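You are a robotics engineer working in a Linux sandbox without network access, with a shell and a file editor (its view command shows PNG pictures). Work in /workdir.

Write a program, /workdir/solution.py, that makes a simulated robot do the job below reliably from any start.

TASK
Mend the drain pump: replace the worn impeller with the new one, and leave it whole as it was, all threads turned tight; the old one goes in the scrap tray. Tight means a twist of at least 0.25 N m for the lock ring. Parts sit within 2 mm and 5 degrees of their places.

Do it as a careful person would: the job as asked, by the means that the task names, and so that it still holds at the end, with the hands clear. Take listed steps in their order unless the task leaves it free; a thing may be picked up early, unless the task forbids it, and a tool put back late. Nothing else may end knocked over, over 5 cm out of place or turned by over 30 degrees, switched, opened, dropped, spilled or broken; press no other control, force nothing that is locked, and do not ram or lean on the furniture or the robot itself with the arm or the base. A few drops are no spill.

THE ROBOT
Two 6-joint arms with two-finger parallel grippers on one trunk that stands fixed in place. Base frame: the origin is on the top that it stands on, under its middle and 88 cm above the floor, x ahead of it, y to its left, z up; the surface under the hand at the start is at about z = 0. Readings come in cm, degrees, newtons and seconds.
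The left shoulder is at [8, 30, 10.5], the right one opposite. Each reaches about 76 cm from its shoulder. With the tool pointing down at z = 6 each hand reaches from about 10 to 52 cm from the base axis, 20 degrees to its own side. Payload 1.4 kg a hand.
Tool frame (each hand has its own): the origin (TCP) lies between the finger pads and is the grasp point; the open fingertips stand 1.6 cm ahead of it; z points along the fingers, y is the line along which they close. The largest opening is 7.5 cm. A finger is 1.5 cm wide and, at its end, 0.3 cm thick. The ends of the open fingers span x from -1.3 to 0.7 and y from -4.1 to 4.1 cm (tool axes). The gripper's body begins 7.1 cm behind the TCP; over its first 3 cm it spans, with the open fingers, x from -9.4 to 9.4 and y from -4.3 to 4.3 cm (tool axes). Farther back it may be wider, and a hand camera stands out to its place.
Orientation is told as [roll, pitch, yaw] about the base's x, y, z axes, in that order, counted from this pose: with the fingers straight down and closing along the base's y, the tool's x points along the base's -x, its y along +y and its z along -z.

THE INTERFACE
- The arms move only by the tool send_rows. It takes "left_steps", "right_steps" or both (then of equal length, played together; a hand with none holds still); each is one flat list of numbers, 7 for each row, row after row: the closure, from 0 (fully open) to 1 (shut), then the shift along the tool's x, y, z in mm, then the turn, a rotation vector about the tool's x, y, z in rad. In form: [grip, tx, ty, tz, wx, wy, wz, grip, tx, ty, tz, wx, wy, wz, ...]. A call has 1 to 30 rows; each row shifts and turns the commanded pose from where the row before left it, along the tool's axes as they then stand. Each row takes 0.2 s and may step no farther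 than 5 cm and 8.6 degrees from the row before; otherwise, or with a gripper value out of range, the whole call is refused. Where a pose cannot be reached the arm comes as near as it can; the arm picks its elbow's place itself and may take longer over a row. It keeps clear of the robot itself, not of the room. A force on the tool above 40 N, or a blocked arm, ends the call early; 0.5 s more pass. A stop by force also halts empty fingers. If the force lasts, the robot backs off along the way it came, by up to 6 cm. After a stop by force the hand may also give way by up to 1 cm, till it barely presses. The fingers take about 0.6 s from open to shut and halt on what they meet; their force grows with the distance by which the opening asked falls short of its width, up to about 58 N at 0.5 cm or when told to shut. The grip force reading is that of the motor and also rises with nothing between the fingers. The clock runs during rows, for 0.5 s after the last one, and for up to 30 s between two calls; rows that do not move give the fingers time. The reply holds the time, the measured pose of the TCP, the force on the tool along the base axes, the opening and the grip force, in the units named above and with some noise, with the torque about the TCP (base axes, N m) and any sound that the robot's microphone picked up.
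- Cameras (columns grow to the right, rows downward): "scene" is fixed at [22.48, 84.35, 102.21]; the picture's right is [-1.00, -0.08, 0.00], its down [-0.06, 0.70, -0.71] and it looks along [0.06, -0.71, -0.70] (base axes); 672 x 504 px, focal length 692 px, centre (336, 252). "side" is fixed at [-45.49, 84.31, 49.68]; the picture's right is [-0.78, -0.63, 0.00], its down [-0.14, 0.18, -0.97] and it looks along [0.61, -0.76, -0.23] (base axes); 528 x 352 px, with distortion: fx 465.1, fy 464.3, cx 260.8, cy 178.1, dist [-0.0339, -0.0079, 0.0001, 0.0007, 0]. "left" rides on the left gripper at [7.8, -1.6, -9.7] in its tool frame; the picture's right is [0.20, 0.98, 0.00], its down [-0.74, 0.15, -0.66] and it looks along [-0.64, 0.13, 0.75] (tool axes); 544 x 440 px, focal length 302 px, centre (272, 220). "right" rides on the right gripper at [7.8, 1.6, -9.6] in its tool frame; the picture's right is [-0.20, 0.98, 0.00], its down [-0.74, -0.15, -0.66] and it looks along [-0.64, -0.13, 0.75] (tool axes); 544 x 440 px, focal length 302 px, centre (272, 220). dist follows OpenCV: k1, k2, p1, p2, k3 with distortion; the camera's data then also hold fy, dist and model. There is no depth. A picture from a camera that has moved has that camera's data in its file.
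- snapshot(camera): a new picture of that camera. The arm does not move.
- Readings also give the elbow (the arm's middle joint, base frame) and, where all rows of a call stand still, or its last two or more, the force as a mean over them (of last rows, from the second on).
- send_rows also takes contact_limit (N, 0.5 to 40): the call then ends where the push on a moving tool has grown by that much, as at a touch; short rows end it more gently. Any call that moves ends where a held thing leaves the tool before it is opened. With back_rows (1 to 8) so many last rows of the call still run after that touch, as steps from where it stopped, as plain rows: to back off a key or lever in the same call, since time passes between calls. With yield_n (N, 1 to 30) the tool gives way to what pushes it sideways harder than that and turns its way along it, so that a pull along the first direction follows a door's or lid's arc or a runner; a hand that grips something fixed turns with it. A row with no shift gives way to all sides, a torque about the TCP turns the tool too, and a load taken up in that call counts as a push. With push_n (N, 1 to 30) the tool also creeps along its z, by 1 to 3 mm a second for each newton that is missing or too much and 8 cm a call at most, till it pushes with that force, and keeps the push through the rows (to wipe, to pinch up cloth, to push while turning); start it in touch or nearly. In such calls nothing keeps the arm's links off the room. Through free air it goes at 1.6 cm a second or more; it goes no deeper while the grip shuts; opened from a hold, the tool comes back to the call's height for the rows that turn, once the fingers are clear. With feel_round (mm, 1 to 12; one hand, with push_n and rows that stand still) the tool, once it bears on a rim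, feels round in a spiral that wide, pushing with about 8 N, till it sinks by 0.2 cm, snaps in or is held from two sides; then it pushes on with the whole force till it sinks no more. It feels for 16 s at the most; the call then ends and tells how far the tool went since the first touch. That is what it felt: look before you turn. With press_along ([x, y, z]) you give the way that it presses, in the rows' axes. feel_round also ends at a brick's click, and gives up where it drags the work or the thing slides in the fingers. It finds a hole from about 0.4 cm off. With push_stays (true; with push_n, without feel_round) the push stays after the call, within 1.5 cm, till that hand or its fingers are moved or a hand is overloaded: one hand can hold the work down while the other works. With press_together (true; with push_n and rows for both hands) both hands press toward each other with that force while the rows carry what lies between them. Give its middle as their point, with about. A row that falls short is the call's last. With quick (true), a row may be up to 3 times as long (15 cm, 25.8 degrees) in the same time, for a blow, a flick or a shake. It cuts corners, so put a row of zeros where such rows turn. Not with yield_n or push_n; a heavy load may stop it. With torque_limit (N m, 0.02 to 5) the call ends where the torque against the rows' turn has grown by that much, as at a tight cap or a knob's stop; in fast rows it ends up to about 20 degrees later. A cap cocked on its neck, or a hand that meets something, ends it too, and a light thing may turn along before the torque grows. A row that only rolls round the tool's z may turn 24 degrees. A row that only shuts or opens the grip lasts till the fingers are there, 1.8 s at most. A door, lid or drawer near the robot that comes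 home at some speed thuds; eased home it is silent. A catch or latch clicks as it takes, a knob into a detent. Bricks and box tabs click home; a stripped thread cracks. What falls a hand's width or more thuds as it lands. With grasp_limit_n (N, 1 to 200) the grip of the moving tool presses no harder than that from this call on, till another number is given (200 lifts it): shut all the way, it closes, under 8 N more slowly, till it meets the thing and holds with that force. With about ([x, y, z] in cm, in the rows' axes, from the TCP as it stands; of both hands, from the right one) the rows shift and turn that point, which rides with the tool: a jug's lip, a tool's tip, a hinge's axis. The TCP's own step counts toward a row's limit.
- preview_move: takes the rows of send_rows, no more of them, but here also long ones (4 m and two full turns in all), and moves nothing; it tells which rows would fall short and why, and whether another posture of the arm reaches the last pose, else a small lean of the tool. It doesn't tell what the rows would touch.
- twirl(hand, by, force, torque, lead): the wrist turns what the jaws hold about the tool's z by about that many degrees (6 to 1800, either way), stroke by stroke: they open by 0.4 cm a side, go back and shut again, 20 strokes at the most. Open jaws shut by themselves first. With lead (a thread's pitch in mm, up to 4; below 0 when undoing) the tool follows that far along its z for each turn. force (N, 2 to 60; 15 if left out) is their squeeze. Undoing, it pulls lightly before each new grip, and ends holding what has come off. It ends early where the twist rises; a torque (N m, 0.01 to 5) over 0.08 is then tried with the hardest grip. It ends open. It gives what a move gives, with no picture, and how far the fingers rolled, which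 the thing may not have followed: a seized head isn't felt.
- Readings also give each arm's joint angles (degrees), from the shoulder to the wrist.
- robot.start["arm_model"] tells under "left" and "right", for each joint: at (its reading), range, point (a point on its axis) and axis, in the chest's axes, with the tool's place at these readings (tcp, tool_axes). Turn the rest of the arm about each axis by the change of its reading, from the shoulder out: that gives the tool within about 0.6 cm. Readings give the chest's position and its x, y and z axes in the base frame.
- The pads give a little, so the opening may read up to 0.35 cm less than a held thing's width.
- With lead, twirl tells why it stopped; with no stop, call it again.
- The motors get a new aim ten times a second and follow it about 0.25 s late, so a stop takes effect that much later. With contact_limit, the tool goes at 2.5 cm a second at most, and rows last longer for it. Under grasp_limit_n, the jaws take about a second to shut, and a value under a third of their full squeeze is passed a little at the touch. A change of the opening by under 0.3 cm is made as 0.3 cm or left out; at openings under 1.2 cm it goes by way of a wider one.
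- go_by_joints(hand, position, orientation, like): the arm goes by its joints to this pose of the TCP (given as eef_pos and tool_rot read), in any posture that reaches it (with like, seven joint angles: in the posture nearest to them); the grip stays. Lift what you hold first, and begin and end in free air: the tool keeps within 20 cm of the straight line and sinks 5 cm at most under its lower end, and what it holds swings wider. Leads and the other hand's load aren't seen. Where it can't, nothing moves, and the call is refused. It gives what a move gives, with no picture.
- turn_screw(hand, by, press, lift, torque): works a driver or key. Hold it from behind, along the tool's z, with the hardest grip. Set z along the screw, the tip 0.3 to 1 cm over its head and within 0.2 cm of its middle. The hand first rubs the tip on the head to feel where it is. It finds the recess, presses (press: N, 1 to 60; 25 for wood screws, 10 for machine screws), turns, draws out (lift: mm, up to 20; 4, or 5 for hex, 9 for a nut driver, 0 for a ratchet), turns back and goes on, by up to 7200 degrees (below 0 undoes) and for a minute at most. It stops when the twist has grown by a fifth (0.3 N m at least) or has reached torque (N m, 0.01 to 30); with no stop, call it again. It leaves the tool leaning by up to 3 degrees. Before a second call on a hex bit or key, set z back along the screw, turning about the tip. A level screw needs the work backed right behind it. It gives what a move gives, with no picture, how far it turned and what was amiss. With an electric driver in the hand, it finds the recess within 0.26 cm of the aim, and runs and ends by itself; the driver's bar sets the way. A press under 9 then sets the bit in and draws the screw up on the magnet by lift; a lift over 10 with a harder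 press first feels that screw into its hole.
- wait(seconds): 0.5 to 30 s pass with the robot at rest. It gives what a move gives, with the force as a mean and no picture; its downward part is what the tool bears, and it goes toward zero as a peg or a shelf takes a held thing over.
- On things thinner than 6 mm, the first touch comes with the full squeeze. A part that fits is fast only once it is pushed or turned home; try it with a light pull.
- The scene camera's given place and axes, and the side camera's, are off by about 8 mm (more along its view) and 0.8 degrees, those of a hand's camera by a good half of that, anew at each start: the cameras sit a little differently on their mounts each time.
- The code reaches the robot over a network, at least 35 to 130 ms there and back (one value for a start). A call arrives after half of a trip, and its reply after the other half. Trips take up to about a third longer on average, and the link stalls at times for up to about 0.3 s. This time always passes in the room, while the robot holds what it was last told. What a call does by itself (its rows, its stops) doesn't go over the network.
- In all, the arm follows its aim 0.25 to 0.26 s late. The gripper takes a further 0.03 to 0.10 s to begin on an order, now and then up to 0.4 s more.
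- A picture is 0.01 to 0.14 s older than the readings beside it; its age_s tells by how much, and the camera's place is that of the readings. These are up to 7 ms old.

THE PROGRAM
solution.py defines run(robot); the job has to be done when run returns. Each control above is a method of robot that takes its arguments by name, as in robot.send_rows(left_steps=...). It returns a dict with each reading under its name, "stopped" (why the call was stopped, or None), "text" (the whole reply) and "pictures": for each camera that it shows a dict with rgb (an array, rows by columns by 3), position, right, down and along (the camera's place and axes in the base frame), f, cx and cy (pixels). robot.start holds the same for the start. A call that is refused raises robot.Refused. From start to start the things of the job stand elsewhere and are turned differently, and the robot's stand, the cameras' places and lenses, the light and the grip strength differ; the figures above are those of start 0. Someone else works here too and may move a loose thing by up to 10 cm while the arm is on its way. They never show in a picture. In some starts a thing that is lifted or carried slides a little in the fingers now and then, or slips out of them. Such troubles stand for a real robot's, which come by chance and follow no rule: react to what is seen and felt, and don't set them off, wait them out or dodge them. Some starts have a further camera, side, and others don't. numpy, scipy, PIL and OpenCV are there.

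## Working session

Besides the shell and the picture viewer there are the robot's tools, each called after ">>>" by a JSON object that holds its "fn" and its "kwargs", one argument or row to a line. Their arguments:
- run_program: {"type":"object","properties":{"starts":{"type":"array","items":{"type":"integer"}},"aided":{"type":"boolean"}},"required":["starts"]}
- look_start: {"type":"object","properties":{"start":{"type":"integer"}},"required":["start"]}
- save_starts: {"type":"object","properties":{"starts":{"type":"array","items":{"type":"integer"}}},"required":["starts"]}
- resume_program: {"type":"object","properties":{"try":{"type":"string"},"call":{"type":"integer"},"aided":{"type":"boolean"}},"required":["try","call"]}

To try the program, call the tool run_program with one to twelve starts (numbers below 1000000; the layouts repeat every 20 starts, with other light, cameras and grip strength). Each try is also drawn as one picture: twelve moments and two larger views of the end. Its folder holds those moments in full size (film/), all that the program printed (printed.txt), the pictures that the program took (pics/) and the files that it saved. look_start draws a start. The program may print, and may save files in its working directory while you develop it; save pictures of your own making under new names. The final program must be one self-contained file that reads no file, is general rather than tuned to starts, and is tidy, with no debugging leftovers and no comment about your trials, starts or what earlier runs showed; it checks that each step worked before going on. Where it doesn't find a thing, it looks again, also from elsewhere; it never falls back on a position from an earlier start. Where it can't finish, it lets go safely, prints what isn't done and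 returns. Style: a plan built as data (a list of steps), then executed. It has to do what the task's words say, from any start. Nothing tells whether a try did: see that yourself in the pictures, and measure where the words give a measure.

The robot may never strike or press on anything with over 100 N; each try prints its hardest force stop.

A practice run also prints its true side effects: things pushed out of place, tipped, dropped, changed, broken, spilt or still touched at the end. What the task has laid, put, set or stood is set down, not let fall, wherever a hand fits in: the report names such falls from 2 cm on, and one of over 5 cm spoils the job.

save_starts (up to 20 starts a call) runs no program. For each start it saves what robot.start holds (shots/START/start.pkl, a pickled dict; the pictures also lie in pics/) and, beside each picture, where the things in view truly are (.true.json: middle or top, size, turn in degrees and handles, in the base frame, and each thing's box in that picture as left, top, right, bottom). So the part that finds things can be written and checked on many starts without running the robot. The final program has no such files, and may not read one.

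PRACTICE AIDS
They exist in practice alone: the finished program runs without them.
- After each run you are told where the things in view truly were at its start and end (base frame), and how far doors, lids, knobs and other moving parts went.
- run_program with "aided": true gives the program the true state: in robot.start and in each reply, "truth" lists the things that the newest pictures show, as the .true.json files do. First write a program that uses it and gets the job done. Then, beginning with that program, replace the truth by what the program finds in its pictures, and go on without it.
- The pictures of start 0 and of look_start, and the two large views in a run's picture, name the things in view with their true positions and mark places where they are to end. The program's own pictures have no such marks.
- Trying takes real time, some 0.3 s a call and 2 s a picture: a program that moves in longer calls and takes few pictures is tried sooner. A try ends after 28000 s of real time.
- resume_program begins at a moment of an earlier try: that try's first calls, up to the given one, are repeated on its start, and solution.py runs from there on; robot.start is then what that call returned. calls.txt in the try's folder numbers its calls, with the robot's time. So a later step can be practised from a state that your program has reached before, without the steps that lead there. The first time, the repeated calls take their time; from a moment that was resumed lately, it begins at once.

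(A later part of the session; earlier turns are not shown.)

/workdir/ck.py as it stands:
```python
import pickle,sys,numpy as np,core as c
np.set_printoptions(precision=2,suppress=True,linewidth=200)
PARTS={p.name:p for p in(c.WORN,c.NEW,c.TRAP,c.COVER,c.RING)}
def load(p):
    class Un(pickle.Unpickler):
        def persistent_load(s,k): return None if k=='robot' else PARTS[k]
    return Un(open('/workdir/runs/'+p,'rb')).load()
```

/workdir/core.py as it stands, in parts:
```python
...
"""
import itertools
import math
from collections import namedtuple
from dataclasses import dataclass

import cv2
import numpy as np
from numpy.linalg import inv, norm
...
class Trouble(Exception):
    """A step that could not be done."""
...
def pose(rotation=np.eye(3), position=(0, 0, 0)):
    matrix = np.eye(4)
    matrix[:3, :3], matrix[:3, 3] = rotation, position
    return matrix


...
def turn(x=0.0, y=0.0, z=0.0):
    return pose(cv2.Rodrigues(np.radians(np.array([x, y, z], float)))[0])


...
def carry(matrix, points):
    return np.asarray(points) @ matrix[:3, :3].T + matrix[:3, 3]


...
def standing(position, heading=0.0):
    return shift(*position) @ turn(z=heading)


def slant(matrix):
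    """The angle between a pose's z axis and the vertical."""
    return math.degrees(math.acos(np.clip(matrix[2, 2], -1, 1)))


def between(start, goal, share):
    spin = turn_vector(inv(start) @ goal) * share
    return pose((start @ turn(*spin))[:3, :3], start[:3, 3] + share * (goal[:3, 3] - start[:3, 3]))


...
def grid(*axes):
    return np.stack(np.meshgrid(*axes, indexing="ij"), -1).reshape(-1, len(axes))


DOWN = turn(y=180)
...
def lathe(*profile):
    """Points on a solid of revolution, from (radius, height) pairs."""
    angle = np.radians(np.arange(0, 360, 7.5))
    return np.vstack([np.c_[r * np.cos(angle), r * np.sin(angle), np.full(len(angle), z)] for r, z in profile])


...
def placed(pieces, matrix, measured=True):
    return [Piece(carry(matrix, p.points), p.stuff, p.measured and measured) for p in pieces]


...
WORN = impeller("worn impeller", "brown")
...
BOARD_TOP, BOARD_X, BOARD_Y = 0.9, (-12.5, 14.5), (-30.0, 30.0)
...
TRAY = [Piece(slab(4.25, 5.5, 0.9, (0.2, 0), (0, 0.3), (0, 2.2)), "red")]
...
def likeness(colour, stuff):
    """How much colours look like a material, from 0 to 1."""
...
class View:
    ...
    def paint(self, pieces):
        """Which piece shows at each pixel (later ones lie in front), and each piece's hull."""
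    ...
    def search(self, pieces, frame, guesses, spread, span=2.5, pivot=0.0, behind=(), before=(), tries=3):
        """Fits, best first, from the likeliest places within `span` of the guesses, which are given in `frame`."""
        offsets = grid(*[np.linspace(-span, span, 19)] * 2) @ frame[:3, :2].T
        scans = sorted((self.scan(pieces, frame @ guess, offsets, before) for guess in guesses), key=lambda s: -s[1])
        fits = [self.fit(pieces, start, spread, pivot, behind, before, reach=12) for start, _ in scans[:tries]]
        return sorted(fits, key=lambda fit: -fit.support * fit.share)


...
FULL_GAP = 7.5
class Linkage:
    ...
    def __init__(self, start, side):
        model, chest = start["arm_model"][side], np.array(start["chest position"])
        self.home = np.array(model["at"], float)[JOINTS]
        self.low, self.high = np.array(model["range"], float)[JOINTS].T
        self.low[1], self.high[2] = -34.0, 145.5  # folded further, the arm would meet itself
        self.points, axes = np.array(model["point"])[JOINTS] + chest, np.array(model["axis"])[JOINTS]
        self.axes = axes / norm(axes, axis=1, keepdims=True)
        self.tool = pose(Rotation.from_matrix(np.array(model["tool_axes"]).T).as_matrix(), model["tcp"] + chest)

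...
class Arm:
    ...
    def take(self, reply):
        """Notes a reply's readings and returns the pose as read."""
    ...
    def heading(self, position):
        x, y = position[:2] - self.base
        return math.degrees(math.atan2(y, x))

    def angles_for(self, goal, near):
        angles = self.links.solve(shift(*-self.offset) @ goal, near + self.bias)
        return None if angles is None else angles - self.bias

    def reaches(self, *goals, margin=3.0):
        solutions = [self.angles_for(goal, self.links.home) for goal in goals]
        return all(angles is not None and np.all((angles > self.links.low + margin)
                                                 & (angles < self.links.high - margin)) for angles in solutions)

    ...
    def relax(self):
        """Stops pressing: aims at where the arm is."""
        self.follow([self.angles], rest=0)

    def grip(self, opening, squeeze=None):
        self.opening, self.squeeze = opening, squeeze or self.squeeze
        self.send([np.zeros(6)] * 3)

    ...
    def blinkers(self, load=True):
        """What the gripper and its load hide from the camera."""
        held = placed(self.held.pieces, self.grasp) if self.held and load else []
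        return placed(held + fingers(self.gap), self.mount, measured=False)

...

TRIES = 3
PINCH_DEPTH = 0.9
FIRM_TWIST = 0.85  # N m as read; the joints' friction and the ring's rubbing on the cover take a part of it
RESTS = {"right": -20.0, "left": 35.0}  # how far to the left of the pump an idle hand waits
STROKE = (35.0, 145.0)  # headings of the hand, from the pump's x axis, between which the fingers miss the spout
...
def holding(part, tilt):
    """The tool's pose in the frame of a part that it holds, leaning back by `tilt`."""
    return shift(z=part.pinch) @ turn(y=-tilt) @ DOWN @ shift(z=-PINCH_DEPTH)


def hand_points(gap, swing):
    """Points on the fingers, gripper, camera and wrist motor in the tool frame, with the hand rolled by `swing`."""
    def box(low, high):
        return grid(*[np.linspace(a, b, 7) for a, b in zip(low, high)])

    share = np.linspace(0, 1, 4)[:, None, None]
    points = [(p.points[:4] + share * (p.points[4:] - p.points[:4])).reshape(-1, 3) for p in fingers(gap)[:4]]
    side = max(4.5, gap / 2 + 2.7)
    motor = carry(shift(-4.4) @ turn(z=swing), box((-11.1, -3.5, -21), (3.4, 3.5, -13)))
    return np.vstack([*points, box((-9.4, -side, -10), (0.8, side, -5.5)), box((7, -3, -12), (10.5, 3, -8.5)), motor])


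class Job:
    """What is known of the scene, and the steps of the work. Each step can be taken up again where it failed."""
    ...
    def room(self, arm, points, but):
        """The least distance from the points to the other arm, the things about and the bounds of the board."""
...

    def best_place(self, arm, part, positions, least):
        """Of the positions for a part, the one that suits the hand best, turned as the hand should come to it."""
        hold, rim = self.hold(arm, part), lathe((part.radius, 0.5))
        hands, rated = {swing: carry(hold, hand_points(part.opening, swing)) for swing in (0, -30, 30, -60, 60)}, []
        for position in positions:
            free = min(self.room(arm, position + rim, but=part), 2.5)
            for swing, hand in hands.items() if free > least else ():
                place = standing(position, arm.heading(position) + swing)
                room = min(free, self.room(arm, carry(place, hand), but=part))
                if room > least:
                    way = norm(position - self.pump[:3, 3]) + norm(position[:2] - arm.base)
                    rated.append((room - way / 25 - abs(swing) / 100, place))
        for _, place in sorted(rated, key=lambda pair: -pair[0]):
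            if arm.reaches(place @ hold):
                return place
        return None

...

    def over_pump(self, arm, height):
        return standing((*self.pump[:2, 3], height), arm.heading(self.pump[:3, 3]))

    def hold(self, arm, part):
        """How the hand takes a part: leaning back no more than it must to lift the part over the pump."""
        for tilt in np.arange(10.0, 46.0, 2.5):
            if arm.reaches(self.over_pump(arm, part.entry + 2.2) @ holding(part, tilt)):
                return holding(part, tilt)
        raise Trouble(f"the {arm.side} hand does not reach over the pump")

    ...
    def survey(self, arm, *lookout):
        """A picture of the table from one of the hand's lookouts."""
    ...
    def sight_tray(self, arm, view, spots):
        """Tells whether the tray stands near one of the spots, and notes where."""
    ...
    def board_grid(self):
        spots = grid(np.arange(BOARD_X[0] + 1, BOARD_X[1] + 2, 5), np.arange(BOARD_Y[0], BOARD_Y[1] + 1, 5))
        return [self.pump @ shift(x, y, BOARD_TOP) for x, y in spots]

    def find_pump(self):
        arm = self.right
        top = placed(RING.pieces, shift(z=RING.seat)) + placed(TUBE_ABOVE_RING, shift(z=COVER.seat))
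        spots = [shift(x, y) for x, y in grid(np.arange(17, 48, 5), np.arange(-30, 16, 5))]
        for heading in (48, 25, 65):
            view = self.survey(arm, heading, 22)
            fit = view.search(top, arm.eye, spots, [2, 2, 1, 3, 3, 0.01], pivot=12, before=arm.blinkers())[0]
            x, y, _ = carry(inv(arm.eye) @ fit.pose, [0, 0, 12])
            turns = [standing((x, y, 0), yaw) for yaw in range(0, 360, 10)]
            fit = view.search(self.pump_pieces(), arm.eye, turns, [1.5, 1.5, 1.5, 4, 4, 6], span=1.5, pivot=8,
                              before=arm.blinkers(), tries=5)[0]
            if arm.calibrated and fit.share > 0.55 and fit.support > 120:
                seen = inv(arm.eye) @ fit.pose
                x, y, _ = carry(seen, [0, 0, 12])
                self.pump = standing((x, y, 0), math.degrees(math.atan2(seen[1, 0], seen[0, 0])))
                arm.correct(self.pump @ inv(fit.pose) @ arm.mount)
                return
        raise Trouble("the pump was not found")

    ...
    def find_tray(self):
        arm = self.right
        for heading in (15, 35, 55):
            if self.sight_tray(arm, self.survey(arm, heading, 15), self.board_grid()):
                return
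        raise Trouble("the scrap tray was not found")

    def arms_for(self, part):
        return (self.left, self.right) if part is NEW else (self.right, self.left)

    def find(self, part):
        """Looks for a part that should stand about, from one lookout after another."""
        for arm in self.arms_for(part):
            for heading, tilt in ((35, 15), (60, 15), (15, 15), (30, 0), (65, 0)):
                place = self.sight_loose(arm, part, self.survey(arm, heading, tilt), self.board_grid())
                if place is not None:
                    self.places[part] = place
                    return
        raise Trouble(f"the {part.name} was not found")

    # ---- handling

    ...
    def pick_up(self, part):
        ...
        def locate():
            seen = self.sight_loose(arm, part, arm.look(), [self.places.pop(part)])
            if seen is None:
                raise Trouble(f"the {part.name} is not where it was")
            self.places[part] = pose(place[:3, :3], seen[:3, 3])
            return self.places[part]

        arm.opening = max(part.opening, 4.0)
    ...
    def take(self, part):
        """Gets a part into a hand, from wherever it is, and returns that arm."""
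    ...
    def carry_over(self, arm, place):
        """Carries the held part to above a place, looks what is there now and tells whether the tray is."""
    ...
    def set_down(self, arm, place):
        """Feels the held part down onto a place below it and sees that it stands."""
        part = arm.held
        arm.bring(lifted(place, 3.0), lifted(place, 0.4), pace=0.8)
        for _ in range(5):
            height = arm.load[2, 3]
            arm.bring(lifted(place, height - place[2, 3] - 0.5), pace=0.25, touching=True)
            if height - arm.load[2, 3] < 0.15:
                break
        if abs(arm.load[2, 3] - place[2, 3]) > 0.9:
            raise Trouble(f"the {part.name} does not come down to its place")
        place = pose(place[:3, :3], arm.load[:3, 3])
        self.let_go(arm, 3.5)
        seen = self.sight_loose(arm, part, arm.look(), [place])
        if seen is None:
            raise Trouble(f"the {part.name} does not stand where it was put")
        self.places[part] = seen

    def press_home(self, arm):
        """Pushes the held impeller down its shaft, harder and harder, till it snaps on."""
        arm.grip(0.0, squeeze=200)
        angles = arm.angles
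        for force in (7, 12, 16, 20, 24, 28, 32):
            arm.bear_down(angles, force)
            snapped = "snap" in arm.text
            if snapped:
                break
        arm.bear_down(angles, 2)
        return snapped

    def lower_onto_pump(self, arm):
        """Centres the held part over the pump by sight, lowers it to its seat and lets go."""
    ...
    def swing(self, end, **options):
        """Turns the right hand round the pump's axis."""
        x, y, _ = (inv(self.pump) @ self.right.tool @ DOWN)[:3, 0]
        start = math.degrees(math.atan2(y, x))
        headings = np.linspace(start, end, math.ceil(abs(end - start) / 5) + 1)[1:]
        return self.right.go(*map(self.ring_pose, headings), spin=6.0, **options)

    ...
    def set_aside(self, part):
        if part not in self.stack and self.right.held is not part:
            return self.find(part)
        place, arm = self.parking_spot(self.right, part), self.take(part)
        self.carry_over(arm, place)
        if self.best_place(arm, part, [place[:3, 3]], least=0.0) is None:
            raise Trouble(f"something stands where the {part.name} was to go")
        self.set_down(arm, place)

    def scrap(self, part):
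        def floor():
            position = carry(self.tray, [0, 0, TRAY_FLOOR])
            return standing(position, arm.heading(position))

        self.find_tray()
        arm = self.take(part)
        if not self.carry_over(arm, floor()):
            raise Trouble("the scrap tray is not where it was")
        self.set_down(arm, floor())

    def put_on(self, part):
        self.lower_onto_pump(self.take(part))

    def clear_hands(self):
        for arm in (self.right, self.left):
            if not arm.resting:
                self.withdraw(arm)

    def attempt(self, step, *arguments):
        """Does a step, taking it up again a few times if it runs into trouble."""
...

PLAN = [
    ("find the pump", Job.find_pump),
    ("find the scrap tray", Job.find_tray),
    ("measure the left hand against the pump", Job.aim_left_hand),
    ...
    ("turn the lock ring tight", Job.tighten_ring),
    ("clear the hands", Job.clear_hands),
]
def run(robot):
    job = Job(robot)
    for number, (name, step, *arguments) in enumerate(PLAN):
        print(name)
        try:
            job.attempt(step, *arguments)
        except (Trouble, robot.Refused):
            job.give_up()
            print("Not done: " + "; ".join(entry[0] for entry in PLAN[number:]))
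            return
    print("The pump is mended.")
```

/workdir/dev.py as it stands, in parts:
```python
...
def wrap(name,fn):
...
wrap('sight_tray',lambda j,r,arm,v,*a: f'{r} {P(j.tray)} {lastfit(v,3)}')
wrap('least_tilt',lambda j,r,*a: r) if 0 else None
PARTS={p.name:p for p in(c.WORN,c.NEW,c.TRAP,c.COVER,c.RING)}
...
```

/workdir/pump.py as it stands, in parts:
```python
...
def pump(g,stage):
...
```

View /workdir/runs/029_start31/film.png

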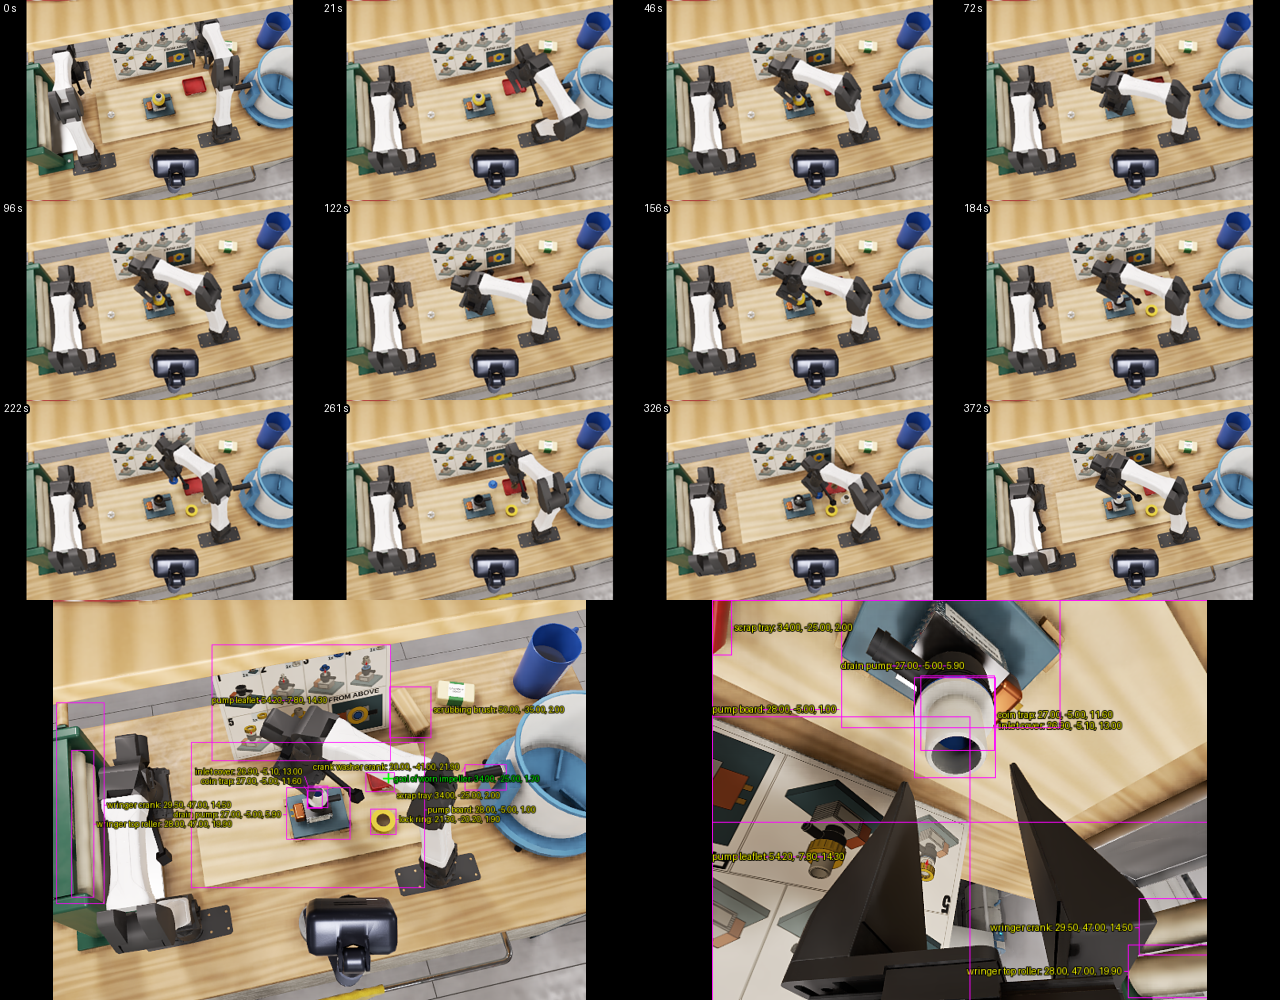

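```bash
cd /workdir && cat > t11.py <<'E'
from ck import *
k,j=load('029_start31/ck12_256.pkl')
print(j.pump[:3,3],{p.name:v[:3,3] for p,v in j.places.items()})
for arm in (j.right,j.left):
  part=c.RING;hold=j.hold(arm,part);pos=j.places[part][:3,3];print(arm.side,'tilt',180-c.slant(hold),arm.offset,arm.bias)
  for sw in range(-90,91,15):
    place=c.standing(pos,arm.heading(pos)+sw)
    print(sw,round(j.room(arm,c.carry(place@hold,c.hand_points(part.opening,sw)),but=part),2),arm.reaches(place@hold),arm.angles_for(place@hold,arm.links.home))
import glob
for s in (20,22,24,25,26,27,28,30,31,32,34,37):
  k,j=load(glob.glob(f'runs/029_start{s}/ck09*')[0][5:])
  print(s,j.pump[:2,3],[round(180-c.slant(j.hold(j.right,p)),1) for p in (c.RING,c.COVER,c.TRAP,c.WORN)],round(180-c.slant(j.hold(j.left,c.NEW)),1),{p.name[:5]:(v[:2,3]-j.pump[:2,3]).round(0).tolist() for p,v in j.places.items()})
E
python3 t11.py
```

```text
[27.46 -3.31  0.  ] {'lock ring': array([ 21.24, -19.16,   0.66]), 'worn impeller': array([ 34.35, -23.35,   1.23])}
right tilt 10.000000000000028 [ 2.12  1.56 -0.23] [ 0.    0.    0.    4.22 -1.39  0.52]
-90 4.36 False [ 30.66 -22.5  143.29  54.15 101.36  84.67]
-75 4.0 False [ 30.92 -22.49 143.31  51.58 100.82  69.72]
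-60 3.57 False [ 31.44 -22.44 143.34  49.25  99.67  55.11]
-45 3.41 False [ 32.2  -22.38 143.37  47.29  98.04  40.84]
-30 1.16 False [ 33.13 -22.32 143.39  45.82  96.03  26.85]
-15 0.0 False [ 34.18 -22.27 143.41  44.92  93.76  13.06]
0 0.0 False [ 35.29 -22.26 143.42  44.62  91.37  -0.63]
15 0.0 False [ 36.4  -22.28 143.41  44.93  88.98 -14.32]
30 1.78 False [ 37.44 -22.33 143.4   45.85  86.72 -28.12]
45 2.82 False [ 38.37 -22.4  143.38  47.34  84.71 -42.12]
60 1.42 False [ 39.12 -22.47 143.35  49.3   83.09 -56.4 ]
75 2.28 False [ 39.63 -22.51 143.33  51.64  81.95 -71.02]
90 3.23 False [ 39.87 -22.53 143.31  54.22  81.42 -85.98]
left tilt 14.999999999999972 [ 1.5   1.58 -0.52] [0.   0.   0.   3.36 0.7  4.77]
-90 0.0 False None
-75 0.0 False None
-60 0.0 False None
-45 0.0 False None
-30 0.0 True [ 74.69  67.51  20.05  75.78  82.31 -32.03]
-15 0.0 True [ 74.77  64.77  25.59  71.64  85.97 -17.34]
0 0.0 True [74.85 64.23 26.69 70.73 89.84 -2.76]
15 0.0 True [74.93 65.2  24.73 72.35 93.68 11.84]
30 0.0 True [75.01 70.01 14.95 78.9  97.24 26.58]
45 0.0 False None
60 0.0 False None
75 0.0 False None
90 0.0 False None
20 [32.4  -7.86] [10.0, 10.0, 10.0, 10.0] 15.0 {'new i': [-2.0, 23.0], 'lock ': [-5.0, -17.0], 'inlet': [-8.0, 13.0], 'coin ': [-2.0, -24.0], 'worn ': [7.0, -20.0]}
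22 [32.37 -5.01] [12.5, 10.0, 10.0, 10.0] 15.0 {'new i': [1.0, 13.0], 'lock ': [-4.0, -17.0], 'inlet': [-9.0, -11.0], 'coin ': [-9.0, 12.0], 'worn ': [7.0, -20.0]}
24 [31.77 -5.12] [12.5, 10.0, 10.0, 10.0] 15.0 {'new i': [-3.0, 13.0], 'lock ': [-4.0, -17.0], 'inlet': [-9.0, -11.0], 'coin ': [-6.0, -24.0], 'worn ': [7.0, -20.0]}
25 [32.92 -4.54] [12.5, 10.0, 10.0, 10.0] 15.0 {'new i': [-2.0, 21.0], 'lock ': [-6.0, -18.0], 'inlet': [-1.0, -24.0], 'coin ': [-9.0, 12.0], 'worn ': [7.0, -20.0]}
26 [32.76 -9.32] [10.0, 10.0, 10.0, 10.0] 22.5 {'new i': [-2.0, 15.0], 'lock ': [-4.0, -16.0], 'inlet': [-9.0, 12.0], 'coin ': [-2.0, -24.0], 'worn ': [7.0, -20.0]}
27 [32.36 -4.54] [10.0, 10.0, 10.0, 10.0] 15.0 {'new i': [1.0, 23.0], 'lock ': [-5.0, -18.0], 'inlet': [-9.0, -11.0], 'coin ': [-8.0, 12.0], 'worn ': [7.0, -20.0]}
28 [27.59 -4.39] [10.0, 10.0, 10.0, 10.0] 10.0 {'new i': [2.0, 22.0], 'lock ': [-4.0, -16.0], 'inlet': [10.0, -10.0], 'coin ': [11.0, -2.0], 'worn ': [7.0, -20.0]}
30 [32.44 -4.65] [12.5, 10.0, 10.0, 10.0] 15.0 {'new i': [-3.0, 13.0], 'lock ': [-5.0, -17.0], 'inlet': [-2.0, -24.0], 'coin ': [10.0, -10.0], 'worn ': [7.0, -20.0]}
31 [27.46 -3.31] [10.0, 10.0, 10.0, 10.0] 10.0 {'new i': [0.0, 24.0], 'lock ': [-6.0, -16.0], 'inlet': [-1.0, -24.0], 'coin ': [10.0, -10.0], 'worn ': [7.0, -20.0]}
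32 [32.86 -5.49] [12.5, 10.0, 10.0, 10.0] 15.0 {'new i': [0.0, 15.0], 'lock ': [-5.0, -17.0], 'inlet': [-2.0, -24.0], 'coin ': [-9.0, 12.0], 'worn ': [7.0, -20.0]}
34 [32.49 -3.97] [10.0, 10.0, 10.0, 10.0] 12.5 {'new i': [1.0, 25.0], 'lock ': [-5.0, -18.0], 'inlet': [-9.0, -11.0], 'coin ': [-9.0, 12.0], 'worn ': [7.0, -20.0]}
37 [33.13 -6.7 ] [15.0, 12.5, 10.0, 10.0] 15.0 {'new i': [-1.0, 21.0], 'lock ': [-5.0, -17.0], 'inlet': [-8.0, 13.0], 'coin ': [-10.0, -11.0], 'worn ': [7.0, -20.0]}
```

```bash
cd /workdir && cat > moves.py <<'E'
import re,glob,sys,numpy as np
for f in sorted(glob.glob('runs/*/log.txt')):
    last={};gapclosed=False
    for l in open(f):
        if not l.startswith('#'): continue
        g=re.search(r' g([0-9.]+)/([0-9.]+)',l)
        if g: gapclosed=float(g.group(2))>8
        for k,x,y,z in re.findall(r'([RCTWNS])\[(-?[0-9.]+), (-?[0-9.]+), (-?[0-9.]+)\]y',l):
            p=np.array([x,y,z],float)
            if k in last and last[k][2]<3.2 and p[2]<3.2 and np.linalg.norm(p-last[k])>1.2: print(f[5:-8],l.split()[0],k,last[k],p,round(np.linalg.norm(p-last[k]),1),l.split()[3] if 'snap' not in l else 'snap')
            last[k]=p
E
python3 moves.py
```

```text
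026_start1 #202 T [ 30.8 -34.    2.2] [ 25.4 -33.8   2.2] 5.4 pick_up/travel/go
026_start1 #280 R [ 27.5 -27.4   1.9] [ 27.7 -27.4   3.1] 1.2 pick_up/bring/go
029_start27 #201 T [23.5  7.3  2.2] [31.3 13.3  2.2] 9.8 pick_up/travel/go
029_start31 #199 T [ 37.4 -14.7   2.2] [ 31.1 -16.    2.2] 6.4 pick_up/travel/go
029_start34 #167 N [33.1 19.3  2.7] [26.9 18.3  2.7] 6.3 pick_up/travel/go
029_start37 #269 R [ 27.1 -21.8   1.9] [ 27.3 -21.7   3.1] 1.2 pick_up/bring/go
```

```bash
cd /workdir && cat > slides.py <<'E'
import re,glob,sys,numpy as np
for f in sorted(glob.glob('runs/02[6-9]*/log.txt')+glob.glob('runs/0[3-9]*/log.txt')):
    if len(sys.argv)>1 and not f[5:].startswith(sys.argv[1]): continue
    out=[];step=None;cur=[];mt=0
    for l in open(f):
        if l.startswith('=='):
            if cur:
                a=np.array(cur);out.append(f"{step}:x{a[0,0]:.1f} z{a[0,2]:.1f} p{a[0,3]:.0f} t{mt}"+(f" D{np.ptp(a,axis=0).round(1)}" if np.ptp(a[:,[0,2]],axis=0).max()>0.25 or np.ptp(a[:,3])>4 else ''))
            step=l.split()[1];cur=[];mt=0
        m=re.search(r'sight_load.*grasp\[\s*(\S+)\s+(\S+)\s+(\S+?)\s*\] pitch(\S+)',l)
        if m: cur.append([float(x) for x in m.groups()])
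        for k,t in re.findall(r'([RCTWN])\[[^]]*\]y-?\d+t(\d+)',l): mt=max(mt,int(t))
    print(f[5:-8],' | '.join(out))
E
python3 slides.py
```

```text
026_start0 5:x0.2 z2.0 p-11 t1
026_start1 5:x0.1 z2.1 p-11 t1 | 6:x0.2 z3.0 p-9 t2 | 7:x0.3 z2.9 p-10 t1 | 8:x0.4 z3.6 p-10 t2 | 9:x0.9 z3.4 p-20 t1 | 10:x0.3 z2.7 p-10 t1 | 11:x0.5 z3.0 p-10 t1 | 12:x0.5 z1.8 p-15 t4
026_start14 5:x0.1 z1.9 p-11 t2 | 6:x0.2 z3.0 p-10 t0
026_start5 5:x0.2 z2.0 p-13 t1
026_start8 5:x0.3 z2.1 p-10 t1
026_start9 5:x0.2 z2.1 p-10 t1 | 6:x0.3 z2.5 p-7 t9 D[ 0.1  0.   0.3 10.5] | 7:x0.4 z2.6 p-10 t1 | 8:x0.6 z3.6 p-10 t2 | 9:x1.0 z3.4 p-17 t3 D[0.4 0.  0.1 8. ] | 10:x0.3 z2.8 p-10 t1 | 11:x0.7 z2.6 p-8 t2 | 12:x0.2 z2.0 p-10 t1
027_start1 
028_start1 
029_start20 5:x0.1 z2.1 p-10 t1 | 6:x0.3 z2.4 p-7 t4 | 7:x0.4 z3.0 p-10 t1 | 8:x0.4 z3.5 p-8 t1
029_start22 5:x0.3 z2.0 p-12 t1 | 6:x0.4 z2.7 p-8 t2 D[0.1 0.1 0.3 1.6] | 7:x0.3 z2.5 p-10 t1 | 8:x0.5 z3.3 p-10 t1 | 9:x0.8 z3.5 p-15 t1 | 10:x0.4 z3.0 p-9 t1 | 11:x0.3 z2.9 p-11 t2 D[0.1 0.1 0.3 2.4] | 12:x0.2 z1.9 p-12 t3
029_start24 5:x0.3 z2.1 p-13 t1 | 6:x0.3 z2.5 p-6 t1 D[0.2 0.  0.8 0.6] | 7:x0.3 z2.7 p-9 t1 | 8:x0.6 z3.5 p-10 t2 | 9:x0.9 z3.4 p-15 t1 | 10:x0.4 z2.4 p-11 t1 | 11:x0.6 z3.4 p-11 t1 | 12:x0.4 z2.1 p-14 t4
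029_start25 5:x0.2 z2.0 p-13 t1 | 6:x0.2 z2.5 p-7 t3 | 7:x0.4 z3.0 p-10 t1 | 8:x0.4 z3.7 p-9 t2 | 9:x0.7 z3.5 p-15 t1 | 10:x0.4 z2.7 p-11 t1 | 11:x0.3 z2.5 p-9 t2 | 12:x0.2 z2.0 p-13 t1
029_start26 5:x0.2 z2.0 p-11 t1 | 6:x0.4 z3.1 p-10 t1 | 7:x0.4 z2.6 p-10 t1 | 8:x0.4 z3.5 p-9 t2 | 9:x1.0 z3.2 p-22 t1 | 10:x0.2 z2.7 p-9 t1 | 11:x0.5 z3.0 p-11 t1 | 12:x0.2 z2.0 p-10 t1
029_start27 5:x0.3 z2.0 p-10 t2 | 6:x0.4 z2.8 p-8 t1 D[0.1 0.  0.8 0.4] | 7:x0.2 z2.8 p-10 t1 | 8:x0.6 z3.4 p-10 t1 | 9:x0.9 z3.6 p-15 t1 | 10:x0.6 z2.8 p-13 t1 | 11:x0.5 z2.6 p-9 t2 | 12:x0.1 z2.1 p-10 t1
029_start28 5:x0.2 z1.9 p-10 t1 | 6:x0.5 z2.7 p-8 t1 | 7:x0.3 z2.9 p-9 t2 | 8:x0.5 z3.6 p-9 t2 | 9:x0.6 z3.6 p-10 t1 | 10:x0.4 z2.8 p-9 t2 | 11:x0.3 z2.8 p-10 t1 | 12:x0.2 z2.0 p-10 t1
029_start30 5:x0.3 z2.0 p-13 t1 | 6:x0.2 z3.5 p-15 t5 D[0.1 0.1 0.6 5.5] | 7:x0.2 z2.7 p-10 t1 | 8:x0.6 z3.3 p-10 t2 | 9:x0.8 z3.3 p-15 t1 | 10:x0.5 z2.6 p-11 t1 | 11:x0.7 z2.6 p-11 t1 | 12:x0.2 z2.1 p-12 t5
029_start31 5:x0.2 z1.9 p-11 t1 | 6:x0.4 z2.6 p-7 t2 | 7:x0.3 z2.6 p-8 t2 | 8:x0.6 z3.4 p-10 t2 | 9:x0.8 z3.3 p-10 t2 | 10:x0.3 z2.7 p-10 t2 | 11:x0.7 z2.4 p-9 t2
029_start32 5:x0.2 z2.1 p-13 t1 | 6:x0.5 z2.4 p-8 t2 D[0.1 0.1 0.3 1.1] | 7:x0.4 z2.6 p-10 t1 | 8:x0.5 z3.4 p-9 t1 | 9:x1.1 z3.3 p-15 t1 | 10:x0.3 z3.1 p-10 t1 | 11:x0.8 z2.7 p-6 t3 D[0.1 0.1 0.4 2.7] | 12:x0.3 z2.0 p-14 t2
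029_start34 5:x0.2 z2.1 p-10 t1 | 6:x0.3 z2.8 p-9 t1 D[0.  0.  0.3 2.7] | 7:x0.3 z2.5 p-9 t2 | 8:x0.6 z3.5 p-10 t2 | 9:x0.6 z3.4 p-12 t2 | 10:x0.9 z2.4 p-16 t6 | 11:x0.4 z2.6 p-8 t2 | 12:x0.2 z2.0 p-10 t1
029_start37 5:x0.3 z2.1 p-16 t1 | 6:x0.6 z2.7 p-10 t3 | 7:x0.2 z2.8 p-9 t1 | 8:x0.5 z3.5 p-9 t2 | 9:x0.7 z3.6 p-15 t2 | 10:x0.6 z2.5 p-11 t1 D[0.2 0.1 0.3 0.7] | 11:x0.5 z2.6 p-11 t2 | 12:x0.2 z1.9 p-15 t1
```

```bash
cd /workdir && grep -E 'sight_pump' runs/029_start20/log.txt | sed -n '1p;$p'; cat > t12.py <<'E'
from ck import *
k,j=load('029_start20/ck09_167.pkl');arm=j.left
print(arm.offset,arm.bias,arm.links.low,arm.links.high,j.pump[:3,3])
for tilt in (10,15,20,25,30,35):
  print(tilt)
  for h in (8.5,11,12.2,13.1,15,17):
    print('   ',h,arm.angles_for(j.over_pump(arm,h)@c.holding(c.NEW,tilt),arm.links.home))
E
python3 t12.py
```

```text
       sight_pump sup117 sh0.54 off[ 0.25 -0.38  1.11] bias[ 3.83  4.05 -1.5 ] tcp[-6.1  10.8  22.88]
       sight_pump sup139 sh0.92 off[ 0.33  1.07 -0.2 ] bias[ 1.78  2.48 -1.27] tcp[ 0.22  0.26 15.78]
[ 0.25 -0.38  1.11] [ 0.    0.    0.    3.83  4.05 -1.5 ] [-148.  -34.    2.  -88.    2. -118.] [173.  118.  145.5  88.  178.  118. ] [32.4  -7.86  0.  ]
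10
    8.5 [55.13 47.62 39.77 78.79 85.94  1.48]
    11 [55.13 55.66 18.35 92.16 85.94  1.48]
    12.2 None
    13.1 None
    15 None
    17 None
15
    8.5 [55.12 39.09 54.81 67.28 85.94  1.48]
    11 [55.12 41.23 45.34 74.61 85.94  1.48]
    12.2 [55.12 43.02 39.32 78.83 85.94  1.48]
    13.1 [55.12 45.03 33.49 82.65 85.94  1.48]
    15 None
    17 None
20
    8.5 [55.12 32.5  66.12 57.55 85.94  1.48]
    11 [55.12 33.55 58.74 63.89 85.94  1.48]
    12.2 [55.12 34.41 54.55 67.22 85.94  1.48]
    13.1 [55.12 35.27 51.02 69.88 85.94  1.48]
    15 [55.12 37.96 41.92 76.29 85.94  1.48]
    17 [55.12 44.04 25.88 86.25 85.94  1.48]
25
    8.5 [55.12 26.88 75.76 48.54 85.94  1.48]
    11 [55.12 27.32 69.4  54.45 85.94  1.48]
    12.2 [55.12 27.8  65.93 57.44 85.94  1.48]
    13.1 [55.12 28.29 63.11 59.77 85.94  1.48]
    15 [55.12 29.77 56.38 65.02 85.94  1.48]
    17 [55.12 32.26 47.6  71.32 85.94  1.48]
30
    8.5 [55.12 21.9  84.39 39.88 85.94  1.48]
    11 [55.12 21.94 78.66 45.58 85.94  1.48]
    12.2 [55.12 22.17 75.6  48.4  85.94  1.48]
    13.1 [55.12 22.44 73.16 50.57 85.94  1.48]
    15 [55.12 23.34 67.49 55.34 85.94  1.48]
    17 [55.12 24.86 60.58 60.74 85.94  1.48]
35
    8.5 [55.12 17.47 92.32 31.39 85.94  1.48]
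    11 [55.12 17.15 87.04 36.98 85.94  1.48]
    12.2 [55.12 17.19 84.26 39.72 85.94  1.48]
    13.1 [55.12 17.32 82.05 41.81 85.94  1.48]
    15 [55.12 17.84 77.02 46.32 85.94  1.48]
    17 [55.12 18.82 71.06 51.29 85.94  1.48]
```

```bash
cd /workdir && grep -l -E 'left the tool|thud|slipped' runs/*/log.txt runs/*/printed.txt 2>/dev/null; for d in 014_start3 014_start9; do grep -n -E 'left the tool|thud|slipped' runs/$d/log.txt | cut -c1-300; done; grep -h -o -E 'heard: [^|]*' runs/*/log.txt | sort | uniq -c
```

```text
runs/014_start3/log.txt
runs/004_start2/printed.txt
runs/014_start3/printed.txt
188:#130 t220 r set_down/move_load/go n15 p[38.36, -20.37, 13.77] F[2.0, -0.1, 1.5] T[0.07, -0.01, -0.01] g0.0/14.2 R[22.5, -18.5, 1.9]y-57t0 W[21.1, -11.1, 2.0]y17t110 ['stopped in row 7 (right hand): the held thing left the tool; the commanded pose is now the measured one']
203:    raise Dropped(f"the {part.name} slipped from the fingers")
204:core.Dropped: the worn impeller slipped from the fingers
     16 heard: pop
      1 heard: pop']
     17 heard: snap
      1 heard: snap']
```

```bash
cd /workdir && sed -n 165,189p runs/014_start3/log.txt | sed -E 's/, / /g' | cut -c1-260; grep -n -E 'left the tool|thud|slipped' runs/004_start2/printed.txt | cut -c1-400
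```

```text
#114 t203 r survey/travel/go n12 p[28.65 -26.49 19.12] F[-1.9 -0.8 -2.0] T[0.02 0.03 0.04] g7.51/0.0  
#115 snap right 
       find_tray [ 38.54 -25.83   0.35] ax[0.4 0.1]
#116 t207 r lift_off/travel/go n15 p[31.28 -5.68 15.63] F[2.7 2.7 1.6] T[-0.07 0.01 -0.03] g2.41/0.1  
#117 snap right 
       sight_pump sup208 sh0.91 off[-0.92  0.59  0.1 ] bias[-0.58  3.22 -0.77] tcp[-0.57 -0.19 15.69]
#118 t208 r lift_off/close_on/go n4 p[31.37 -5.94 13.1] F[2.8 3.6 2.2] T[-0.01 0.08 -0.01] g2.41/0.0  
#119 snap right 
       sight_pump sup204 sh0.90 off[-1.08  0.66  0.07] bias[-0.6   2.89 -1.2 ] tcp[-0.67 -0.33 13.13]
#120 t210 r lift_off/close_on/go n3 p[31.32 -5.97 12.56] F[1.7 2.2 10.1] T[0.03 0.14 0.09] g2.41/0.1  
#121 snap right 
       sight_pump sup211 sh0.92 off[-1.12  0.57  0.15] bias[-0.73  2.78 -1.35] tcp[-0.73 -0.4  12.68]
#122 t211 r lift_off/close_on/go n3 p[31.3 -5.97 12.53] F[0.5 1.5 12.8] T[0.03 0.15 0.08] g2.41/0.1  
#123 snap right 
       sight_pump sup207 sh0.90 off[-1.15  0.54  0.18] bias[-0.8   2.79 -1.4 ] tcp[-0.76 -0.42 12.67]
#124 t212 r lift_off/close_on/go n3 p[31.31 -5.94 12.56] F[-4.7 -4.0 3.7] T[0.01 0.09 0.06] g2.41/0.0  
#125 snap right 
       sight_pump sup213 sh0.92 off[-1.15  0.54  0.15] bias[-0.73  2.84 -1.49] tcp[-0.76 -0.42 12.68]
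#126 t213 r lift_off/close_on/go n3 p[31.32 -5.93 12.56] F[-3.7 -2.6 3.1] T[-0.01 0.12 0.05] g2.43/0.3  
#127 t215 r grip n3 p[32.28 -5.29 11.9] F[-1.9 -1.4 0.1] T[-0.04 0.03 0.03] g1.21/19.5  
#128 snap right 
       sight_load sup8 sh0.20 grasp[ 1.01 -0.03  3.4 ] pitch-11.5 at[ 0.  -0.   8.5] ax[0. 0.]
#129 t218 r lift_off/move_load/go n9 p[32.32 -5.25 14.28] F[-1.1 -0.3 -1.6] T[0.02 -0.02 -0.02] g1.19/19.2 W[32.0 -5.0 12.4]y-91t2 ['heard: pop']
#130 t220 r set_down/move_load/go n15 p[38.36 -20.37 13.77] F[2.0 -0.1 1.5] T[0.07 -0.01 -0.01] g0.0/14.2 R[22.5 -18.5 1.9]y-57t0 W[21.1 -11.1 2.0]y17t110 ['stopped in row 7 (right hand): the held thing left the tool; the commanded pose is now the measured one
Traceback (most recent call last):
40:grip       t=43.3 cmd[32.   -5.   11.45][  0.     0.   -46.12] got[35.06, -7.28, 10.72][0.6, -7.8, -47.8] F[0.5, -0.4, 0.5] T[0.04, 0.01, -0.02] gap0.0 gf6.0 stop=stopped in row 1 (right hand): the held thing left the tool; the commanded pose is now the measured one pics=[]
```

```bash
cd /workdir && cp core.py core_v3.py && python3 - <<'E'
s=open('core.py').read()
def rep(a,b,n=1):
    global s
    assert s.count(a)==n,(a,s.count(a))
    s=s.replace(a,b)
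rep('import itertools\nimport math\nfrom collections import namedtuple\nfrom dataclasses import dataclass\n',
    'import itertools\nimport math\nfrom collections import namedtuple\nfrom contextlib import suppress\nfrom dataclasses import dataclass\nfrom functools import lru_cache\n')
rep('''        self.low[1], self.high[2] = -34.0, 145.5  # folded further, the arm would meet itself
''','''        self.low[1], self.high[2] = -34.0, 145.5  # folded further, the arm would meet itself
        self.low[2] = 15.0  # stretched further, it is hard to steer
''')
rep('def hand_points(gap, swing):','@lru_cache(maxsize=None)\ndef hand_points(gap, swing):')
a=s.index('    def best_place(');b=s.index('    def over_pump(')
s=s[:a]+'''    def room_for(self, arm, part, position):
        return self.room(arm, position + lathe((part.radius, 0.5)), but=part)

    def approaches(self, arm, part, position, hold, least):
        """The ways for a hand to get at a part with room to spare, as a rating and the part's pose, turned to suit."""
        for swing in range(-90, 91, 30):
            place = standing(position, arm.heading(position) + swing)
            room = self.room(arm, carry(place @ hold, hand_points(part.opening, swing)), but=part)
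            if room > least:
                yield min(room, 2.5) - abs(swing) / 100, place

    def parking_spot(self, arm, part):
        """A free place on the board, handy for the arm and well within its reach."""
        spots = grid(np.arange(BOARD_X[0] + 3.5, BOARD_X[1] - 3), np.arange(-24, 25), [BOARD_TOP])
        hold, rated = self.hold(arm, part), []
        for position in carry(self.pump, spots):
            free = self.room_for(arm, part, position)
            way = norm(position - self.pump[:3, 3]) + norm(position[:2] - arm.base)
            if free > 1.0:
                rated += [(min(rating, free) - way / 25, place)
                          for rating, place in self.approaches(arm, part, position, hold, least=0.8)]
        for _, place in sorted(rated, key=lambda entry: -entry[0]):
            if arm.reaches(place @ hold, margin=7.0):
                return place
        raise Trouble(f"there is no room for the {part.name}")

    def best_grasp(self, part):
        """The arm, the part's pose and the hold with which a standing part is best picked up."""
        position, rated = self.places[part][:3, 3], []
        for (rank, arm), lean in itertools.product(enumerate(self.arms_for(part)), (0, 10, -10, -20)):
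            hold = self.hold(arm, part, lean)
            rated += [(min(rating, 1.2) + rating / 100 - 0.6 * rank - abs(lean - 3) / 12, arm, place, hold)
                      for rating, place in self.approaches(arm, part, position, hold, least=0.0)]
        for _, arm, place, hold in sorted(rated, key=lambda entry: -entry[0]):
            if arm.reaches(place @ hold):
                return arm, place, hold
        raise Trouble(f"no hand gets at the {part.name}")

'''+s[b:]
rep('''    def hold(self, arm, part):
        """How the hand takes a part: leaning back no more than it must to lift the part over the pump."""
        for tilt in np.arange(10.0, 46.0, 2.5):
            if arm.reaches(self.over_pump(arm, part.entry + 2.2) @ holding(part, tilt)):
                return holding(part, tilt)
''','''    def hold(self, arm, part, lean=0.0):
        """How the hand takes a part: leaning back as far as it must to lift it over the pump, and `lean` more."""
        for tilt in np.arange(10.0, 46.0, 2.5):
            goal = self.over_pump(arm, part.entry + 2.2) @ holding(part, tilt)
            if arm.reaches(goal) and arm.angles_for(goal, arm.links.home)[2] > BENT_ELBOW:
                return holding(part, tilt + lean)
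''')
rep('PINCH_DEPTH = 0.9\n','PINCH_DEPTH = 0.9\nBENT_ELBOW = 45.0\n')
rep('''        for arm in self.arms_for(part):
            place = self.best_place(arm, part, [self.places[part][:3, 3]], least=0.0)
            if place is not None:
                break
        else:
            raise Trouble(f"no hand gets at the {part.name}")
        hold = self.hold(arm, part)

''','''        arm, place, hold = self.best_grasp(part)

''')
rep('''            self.places[part] = pose(place[:3, :3], seen[:3, 3])
            return self.places[part]
''','''            self.places[part] = seen
            return seen @ turn(z=bearing(inv(seen) @ place))
''')
rep('''def between(start''','''def bearing(matrix):
    """The heading of a pose's x axis."""
    return math.degrees(math.atan2(matrix[1, 0], matrix[0, 0]))


def between(start''')
rep("math.degrees(math.atan2(seen[1, 0], seen[0, 0])))","bearing(seen))")
rep('''        x, y, _ = (inv(self.pump) @ self.right.tool @ DOWN)[:3, 0]
        start = math.degrees(math.atan2(y, x))
''','''        start = bearing(inv(self.pump) @ self.right.tool @ DOWN)
''')
rep('''        place, arm = self.parking_spot(self.right, part), self.take(part)
        self.carry_over(arm, place)
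        if self.best_place(arm, part, [place[:3, 3]], least=0.0) is None:
            raise Trouble(f"something stands where the {part.name} was to go")
        self.set_down(arm, place)
''','''        self.park(self.take(part))
''')
rep('''    def press_home(self''','''    def park(self, arm):
        """Sets the held part down on a free place."""
        part = arm.held
        place = self.parking_spot(arm, part)
        self.carry_over(arm, place)
        if self.room_for(arm, part, place[:3, 3]) < 0.2:
            raise Trouble(f"something stands where the {part.name} was to go")
        self.set_down(arm, place)

    def press_home(self''')
rep('''        self.lower_onto_pump(self.take(part))
''','''        arm = self.take(part)
        if not arm.reaches(self.over_pump(arm, part.entry + 2.0) @ inv(arm.grasp), margin=0.0):
            self.park(arm)
            arm = self.take(part)
        self.lower_onto_pump(arm)
''')
rep('''

PLAN = [''','''
    def give_up(self):
        """Sets down what is held and takes the hands away, as far as that can be done."""
        for arm in (self.right, self.left):
            with suppress(Trouble, arm.robot.Refused):
                if arm.held:
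                    self.attempt(lambda _: arm.held and self.park(arm))
                elif arm.opening == 0.0:
                    arm.relax()
                    arm.grip(FULL_GAP)
        if self.pump is not None:
            with suppress(Trouble, arm.robot.Refused):
                self.clear_hands()


PLAN = [''')
open('core.py','w').write(s)
E
cat > t13.py <<'E'
from ck import *
import glob,time
for s in (20,22,24,25,26,27,28,30,31,32,34,37):
  k,j=load(glob.glob(f'runs/029_start{s}/ck05*')[0][5:]);t=time.time()
  for a in (j.left,j.right): a.links.low[2]=15
  out=[]
  for p in (c.RING,c.COVER,c.TRAP):
    j.stack.pop(p);pl=j.parking_spot(j.right,p);j.places[p]=pl
    out.append(((pl[:2,3]-j.pump[:2,3]).round(0).tolist(),round(c.bearing(pl)-j.right.heading(pl[:3,3]))))
  g=[]
  for p in (c.NEW,c.TRAP,c.COVER,c.RING):
    arm,pl,h=j.best_grasp(p);g.append((arm.side[0],round(c.bearing(pl)-arm.heading(pl[:3,3])),round(180-c.slant(h))));j.places.pop(p)
  print(s,j.pump[:2,3],out,g,round(time.time()-t,1))
E
python3 t13.py
```

```text
20 [32.4  -7.86] [([-5.0, -17.0], 0), ([-8.0, 12.0], 0), ([-2.0, -24.0], 0)] [('l', 30, 20), ('r', 0, 10), ('r', 0, 10), ('r', 0, 10)] 5.0
22 [32.37 -5.01] [([-4.0, -17.0], 0), ([-9.0, -11.0], 0), ([-9.0, 12.0], -30)] [('l', 0, 17), ('r', -30, 10), ('r', 0, 10), ('r', 0, 12)] 5.2
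24 [31.77 -5.12] [([-4.0, -17.0], 0), ([-9.0, -11.0], 30), ([-2.0, -24.0], 0)] [('l', 0, 17), ('r', 0, 10), ('r', 30, 12), ('r', 0, 12)] 5.0
25 [32.92 -4.54] [([-5.0, -17.0], 0), ([-1.0, -24.0], 0), ([-9.0, 12.0], -30)] [('l', 30, 17), ('r', -30, 10), ('r', 0, 10), ('r', 0, 12)] 4.9
26 [32.76 -9.32] [([-4.0, -16.0], 0), ([-9.0, 12.0], 0), ([-2.0, -24.0], 0)] [('l', 0, 25), ('r', 0, 10), ('r', 0, 10), ('r', 0, 10)] 5.3
27 [32.36 -4.54] [([-5.0, -18.0], 0), ([-10.0, -12.0], 60), ([-8.0, 12.0], -30)] [('l', 30, 15), ('r', -30, 10), ('r', 60, 10), ('r', 0, 10)] 5.2
28 [27.59 -4.39] [([-4.0, -15.0], -60), ([10.0, -10.0], 0), ([11.0, -2.0], 30)] [('l', 30, 10), ('r', 30, 10), ('r', 0, 10), ('r', -60, 10)] 4.8
30 [32.44 -4.65] [([-5.0, -17.0], 0), ([-2.0, -24.0], 0), ([-9.0, -11.0], 0)] [('l', 0, 17), ('r', 0, 10), ('r', 0, 10), ('r', 0, 12)] 5.2
31 [27.46 -3.31] [([-3.0, -15.0], -30), ([-1.0, -24.0], 0), ([10.0, -10.0], 0)] [('l', 30, 10), ('r', 0, 10), ('r', 0, 10), ('r', -30, 10)] 5.3
32 [32.86 -5.49] [([-5.0, -17.0], 0), ([-8.0, 12.0], 0), ([-2.0, -24.0], 0)] [('l', 0, 17), ('r', 0, 10), ('r', 0, 10), ('r', 0, 12)] 4.9
34 [32.49 -3.97] [([-5.0, -18.0], 0), ([-9.0, -12.0], 60), ([-9.0, 12.0], -30)] [('l', 30, 15), ('r', -30, 10), ('r', 60, 10), ('r', 0, 10)] 5.5
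37 [33.13 -6.7 ] [([-5.0, -17.0], 0), ([-9.0, 12.0], 0), ([-9.0, -11.0], 0)] [('l', 30, 17), ('r', 0, 10), ('r', 0, 12), ('r', 0, 15)] 4.9
```

```bash
cd /workdir && python3 - <<'E'
s=open('core.py').read()
def rep(a,b,n=1):
    global s
    assert s.count(a)==n,(a,s.count(a))
    s=s.replace(a,b)
rep('''    def room_for(self, arm, part, position):
        return self.room(arm, position + lathe((part.radius, 0.5)), but=part)
''','''    def part_room(self, arm, part, position):
        return self.room(arm, position + lathe((part.radius, 0.5)), but=part)

    def hand_room(self, arm, part, place, hold):
        swing = round(bearing(place) - arm.heading(place[:3, 3]))
        return self.room(arm, carry(place @ hold, hand_points(part.opening, swing)), but=part)
''')
rep("room = self.room(arm, carry(place @ hold, hand_points(part.opening, swing)), but=part)\n            if room > least","room = self.hand_room(arm, part, place, hold)\n            if room > least")
rep("free = self.room_for(","free = self.part_room(")
rep("if self.room_for(arm, part, place[:3, 3]) < 0.2:","if min(self.part_room(arm, part, place[:3, 3]), self.hand_room(arm, part, place, self.hold(arm, part))) <= 0:")
rep('TRIES = 3','TRIES = 4')
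rep('''        arm = self.right
        for heading in (15, 35, 55):
            if self.sight_tray(arm, self.survey(arm, heading, 15), self.board_grid()):
                return
''','''        for heading in (15, 35, 55):
            view = self.survey(self.right, heading, 15)
            if self.sight_tray(self.right, view, self.board_grid()):
                return view
''')
rep('''    def arms_for(self''','''    def scrap_share(self):
        """The share of the tray that has the worn impeller's colour."""
        view, arm = self.find_tray(), self.right
        shown = view.paint(placed(TRAY, arm.eye @ self.tray) + arm.blinkers())[0] == 0
        inside = cv2.erode(shown.astype(np.uint8), np.ones((9, 9))) > 0
        return (likeness(view.rgb[inside], "brown") > 0.5).sum() / max(inside.sum(), 1)

    def arms_for(self''')
rep('''        self.find_tray()
        arm = self.take(part)
''','''        if self.scrap_share() > 0.015 and part not in self.stack and self.right.held is not part:
            return
        arm = self.take(part)
''')
rep('''    ("clear the hands"''','''    ("see that the worn impeller lies in the scrap tray", Job.scrap, WORN),
    ("clear the hands"''')
a=s.index('    def give_up(');b=s.index('\n\nPLAN = [')
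s=s[:a]+'''    def give_up(self, troubles):
        """Sets down what is held and takes the hands away, as far as that can be done."""
        for arm in (self.right, self.left) * TRIES:
            with suppress(*troubles):
                if arm.held:
                    self.park(arm)
                elif arm.opening == 0.0:
                    arm.relax()
                    arm.grip(FULL_GAP)
        if self.pump is not None:
            with suppress(*troubles):
                self.clear_hands()
'''+s[b:]
rep("    job = Job(robot)\n    for number","    job, troubles = Job(robot), (Trouble, robot.Refused)\n    for number")
rep('''        except (Trouble, robot.Refused):
            job.give_up()''','''        except troubles:
            job.give_up(troubles)''')
open('core.py','w').write(s)
d=open('dev.py').read()
d=d.replace("wrap('least_tilt',lambda j,r,*a: r) if 0 else None","wrap('scrap_share',lambda j,r: f'{r:.3f}')\nwrap('best_grasp',lambda j,r,*a: f'{r[0].side} swing{c.bearing(r[1])-r[0].heading(r[1][:3,3]):.0f} tilt{180-c.slant(r[2]):.0f}')")
open('dev.py','w').write(d)
E
python3 t13.py | head -3
```

```text
20 [32.4  -7.86] [([-5.0, -17.0], 0), ([-8.0, 12.0], 0), ([-2.0, -24.0], 0)] [('l', 30, 20), ('r', 0, 10), ('r', 0, 10), ('r', 0, 10)] 4.8
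22 [32.37 -5.01] [([-4.0, -17.0], 0), ([-9.0, -11.0], 0), ([-9.0, 12.0], -30)] [('l', 0, 17), ('r', -30, 10), ('r', 0, 10), ('r', 0, 12)] 4.9
24 [31.77 -5.12] [([-4.0, -17.0], 0), ([-9.0, -11.0], 30), ([-2.0, -24.0], 0)] [('l', 0, 17), ('r', 0, 10), ('r', 30, 12), ('r', 0, 12)] 4.8
```

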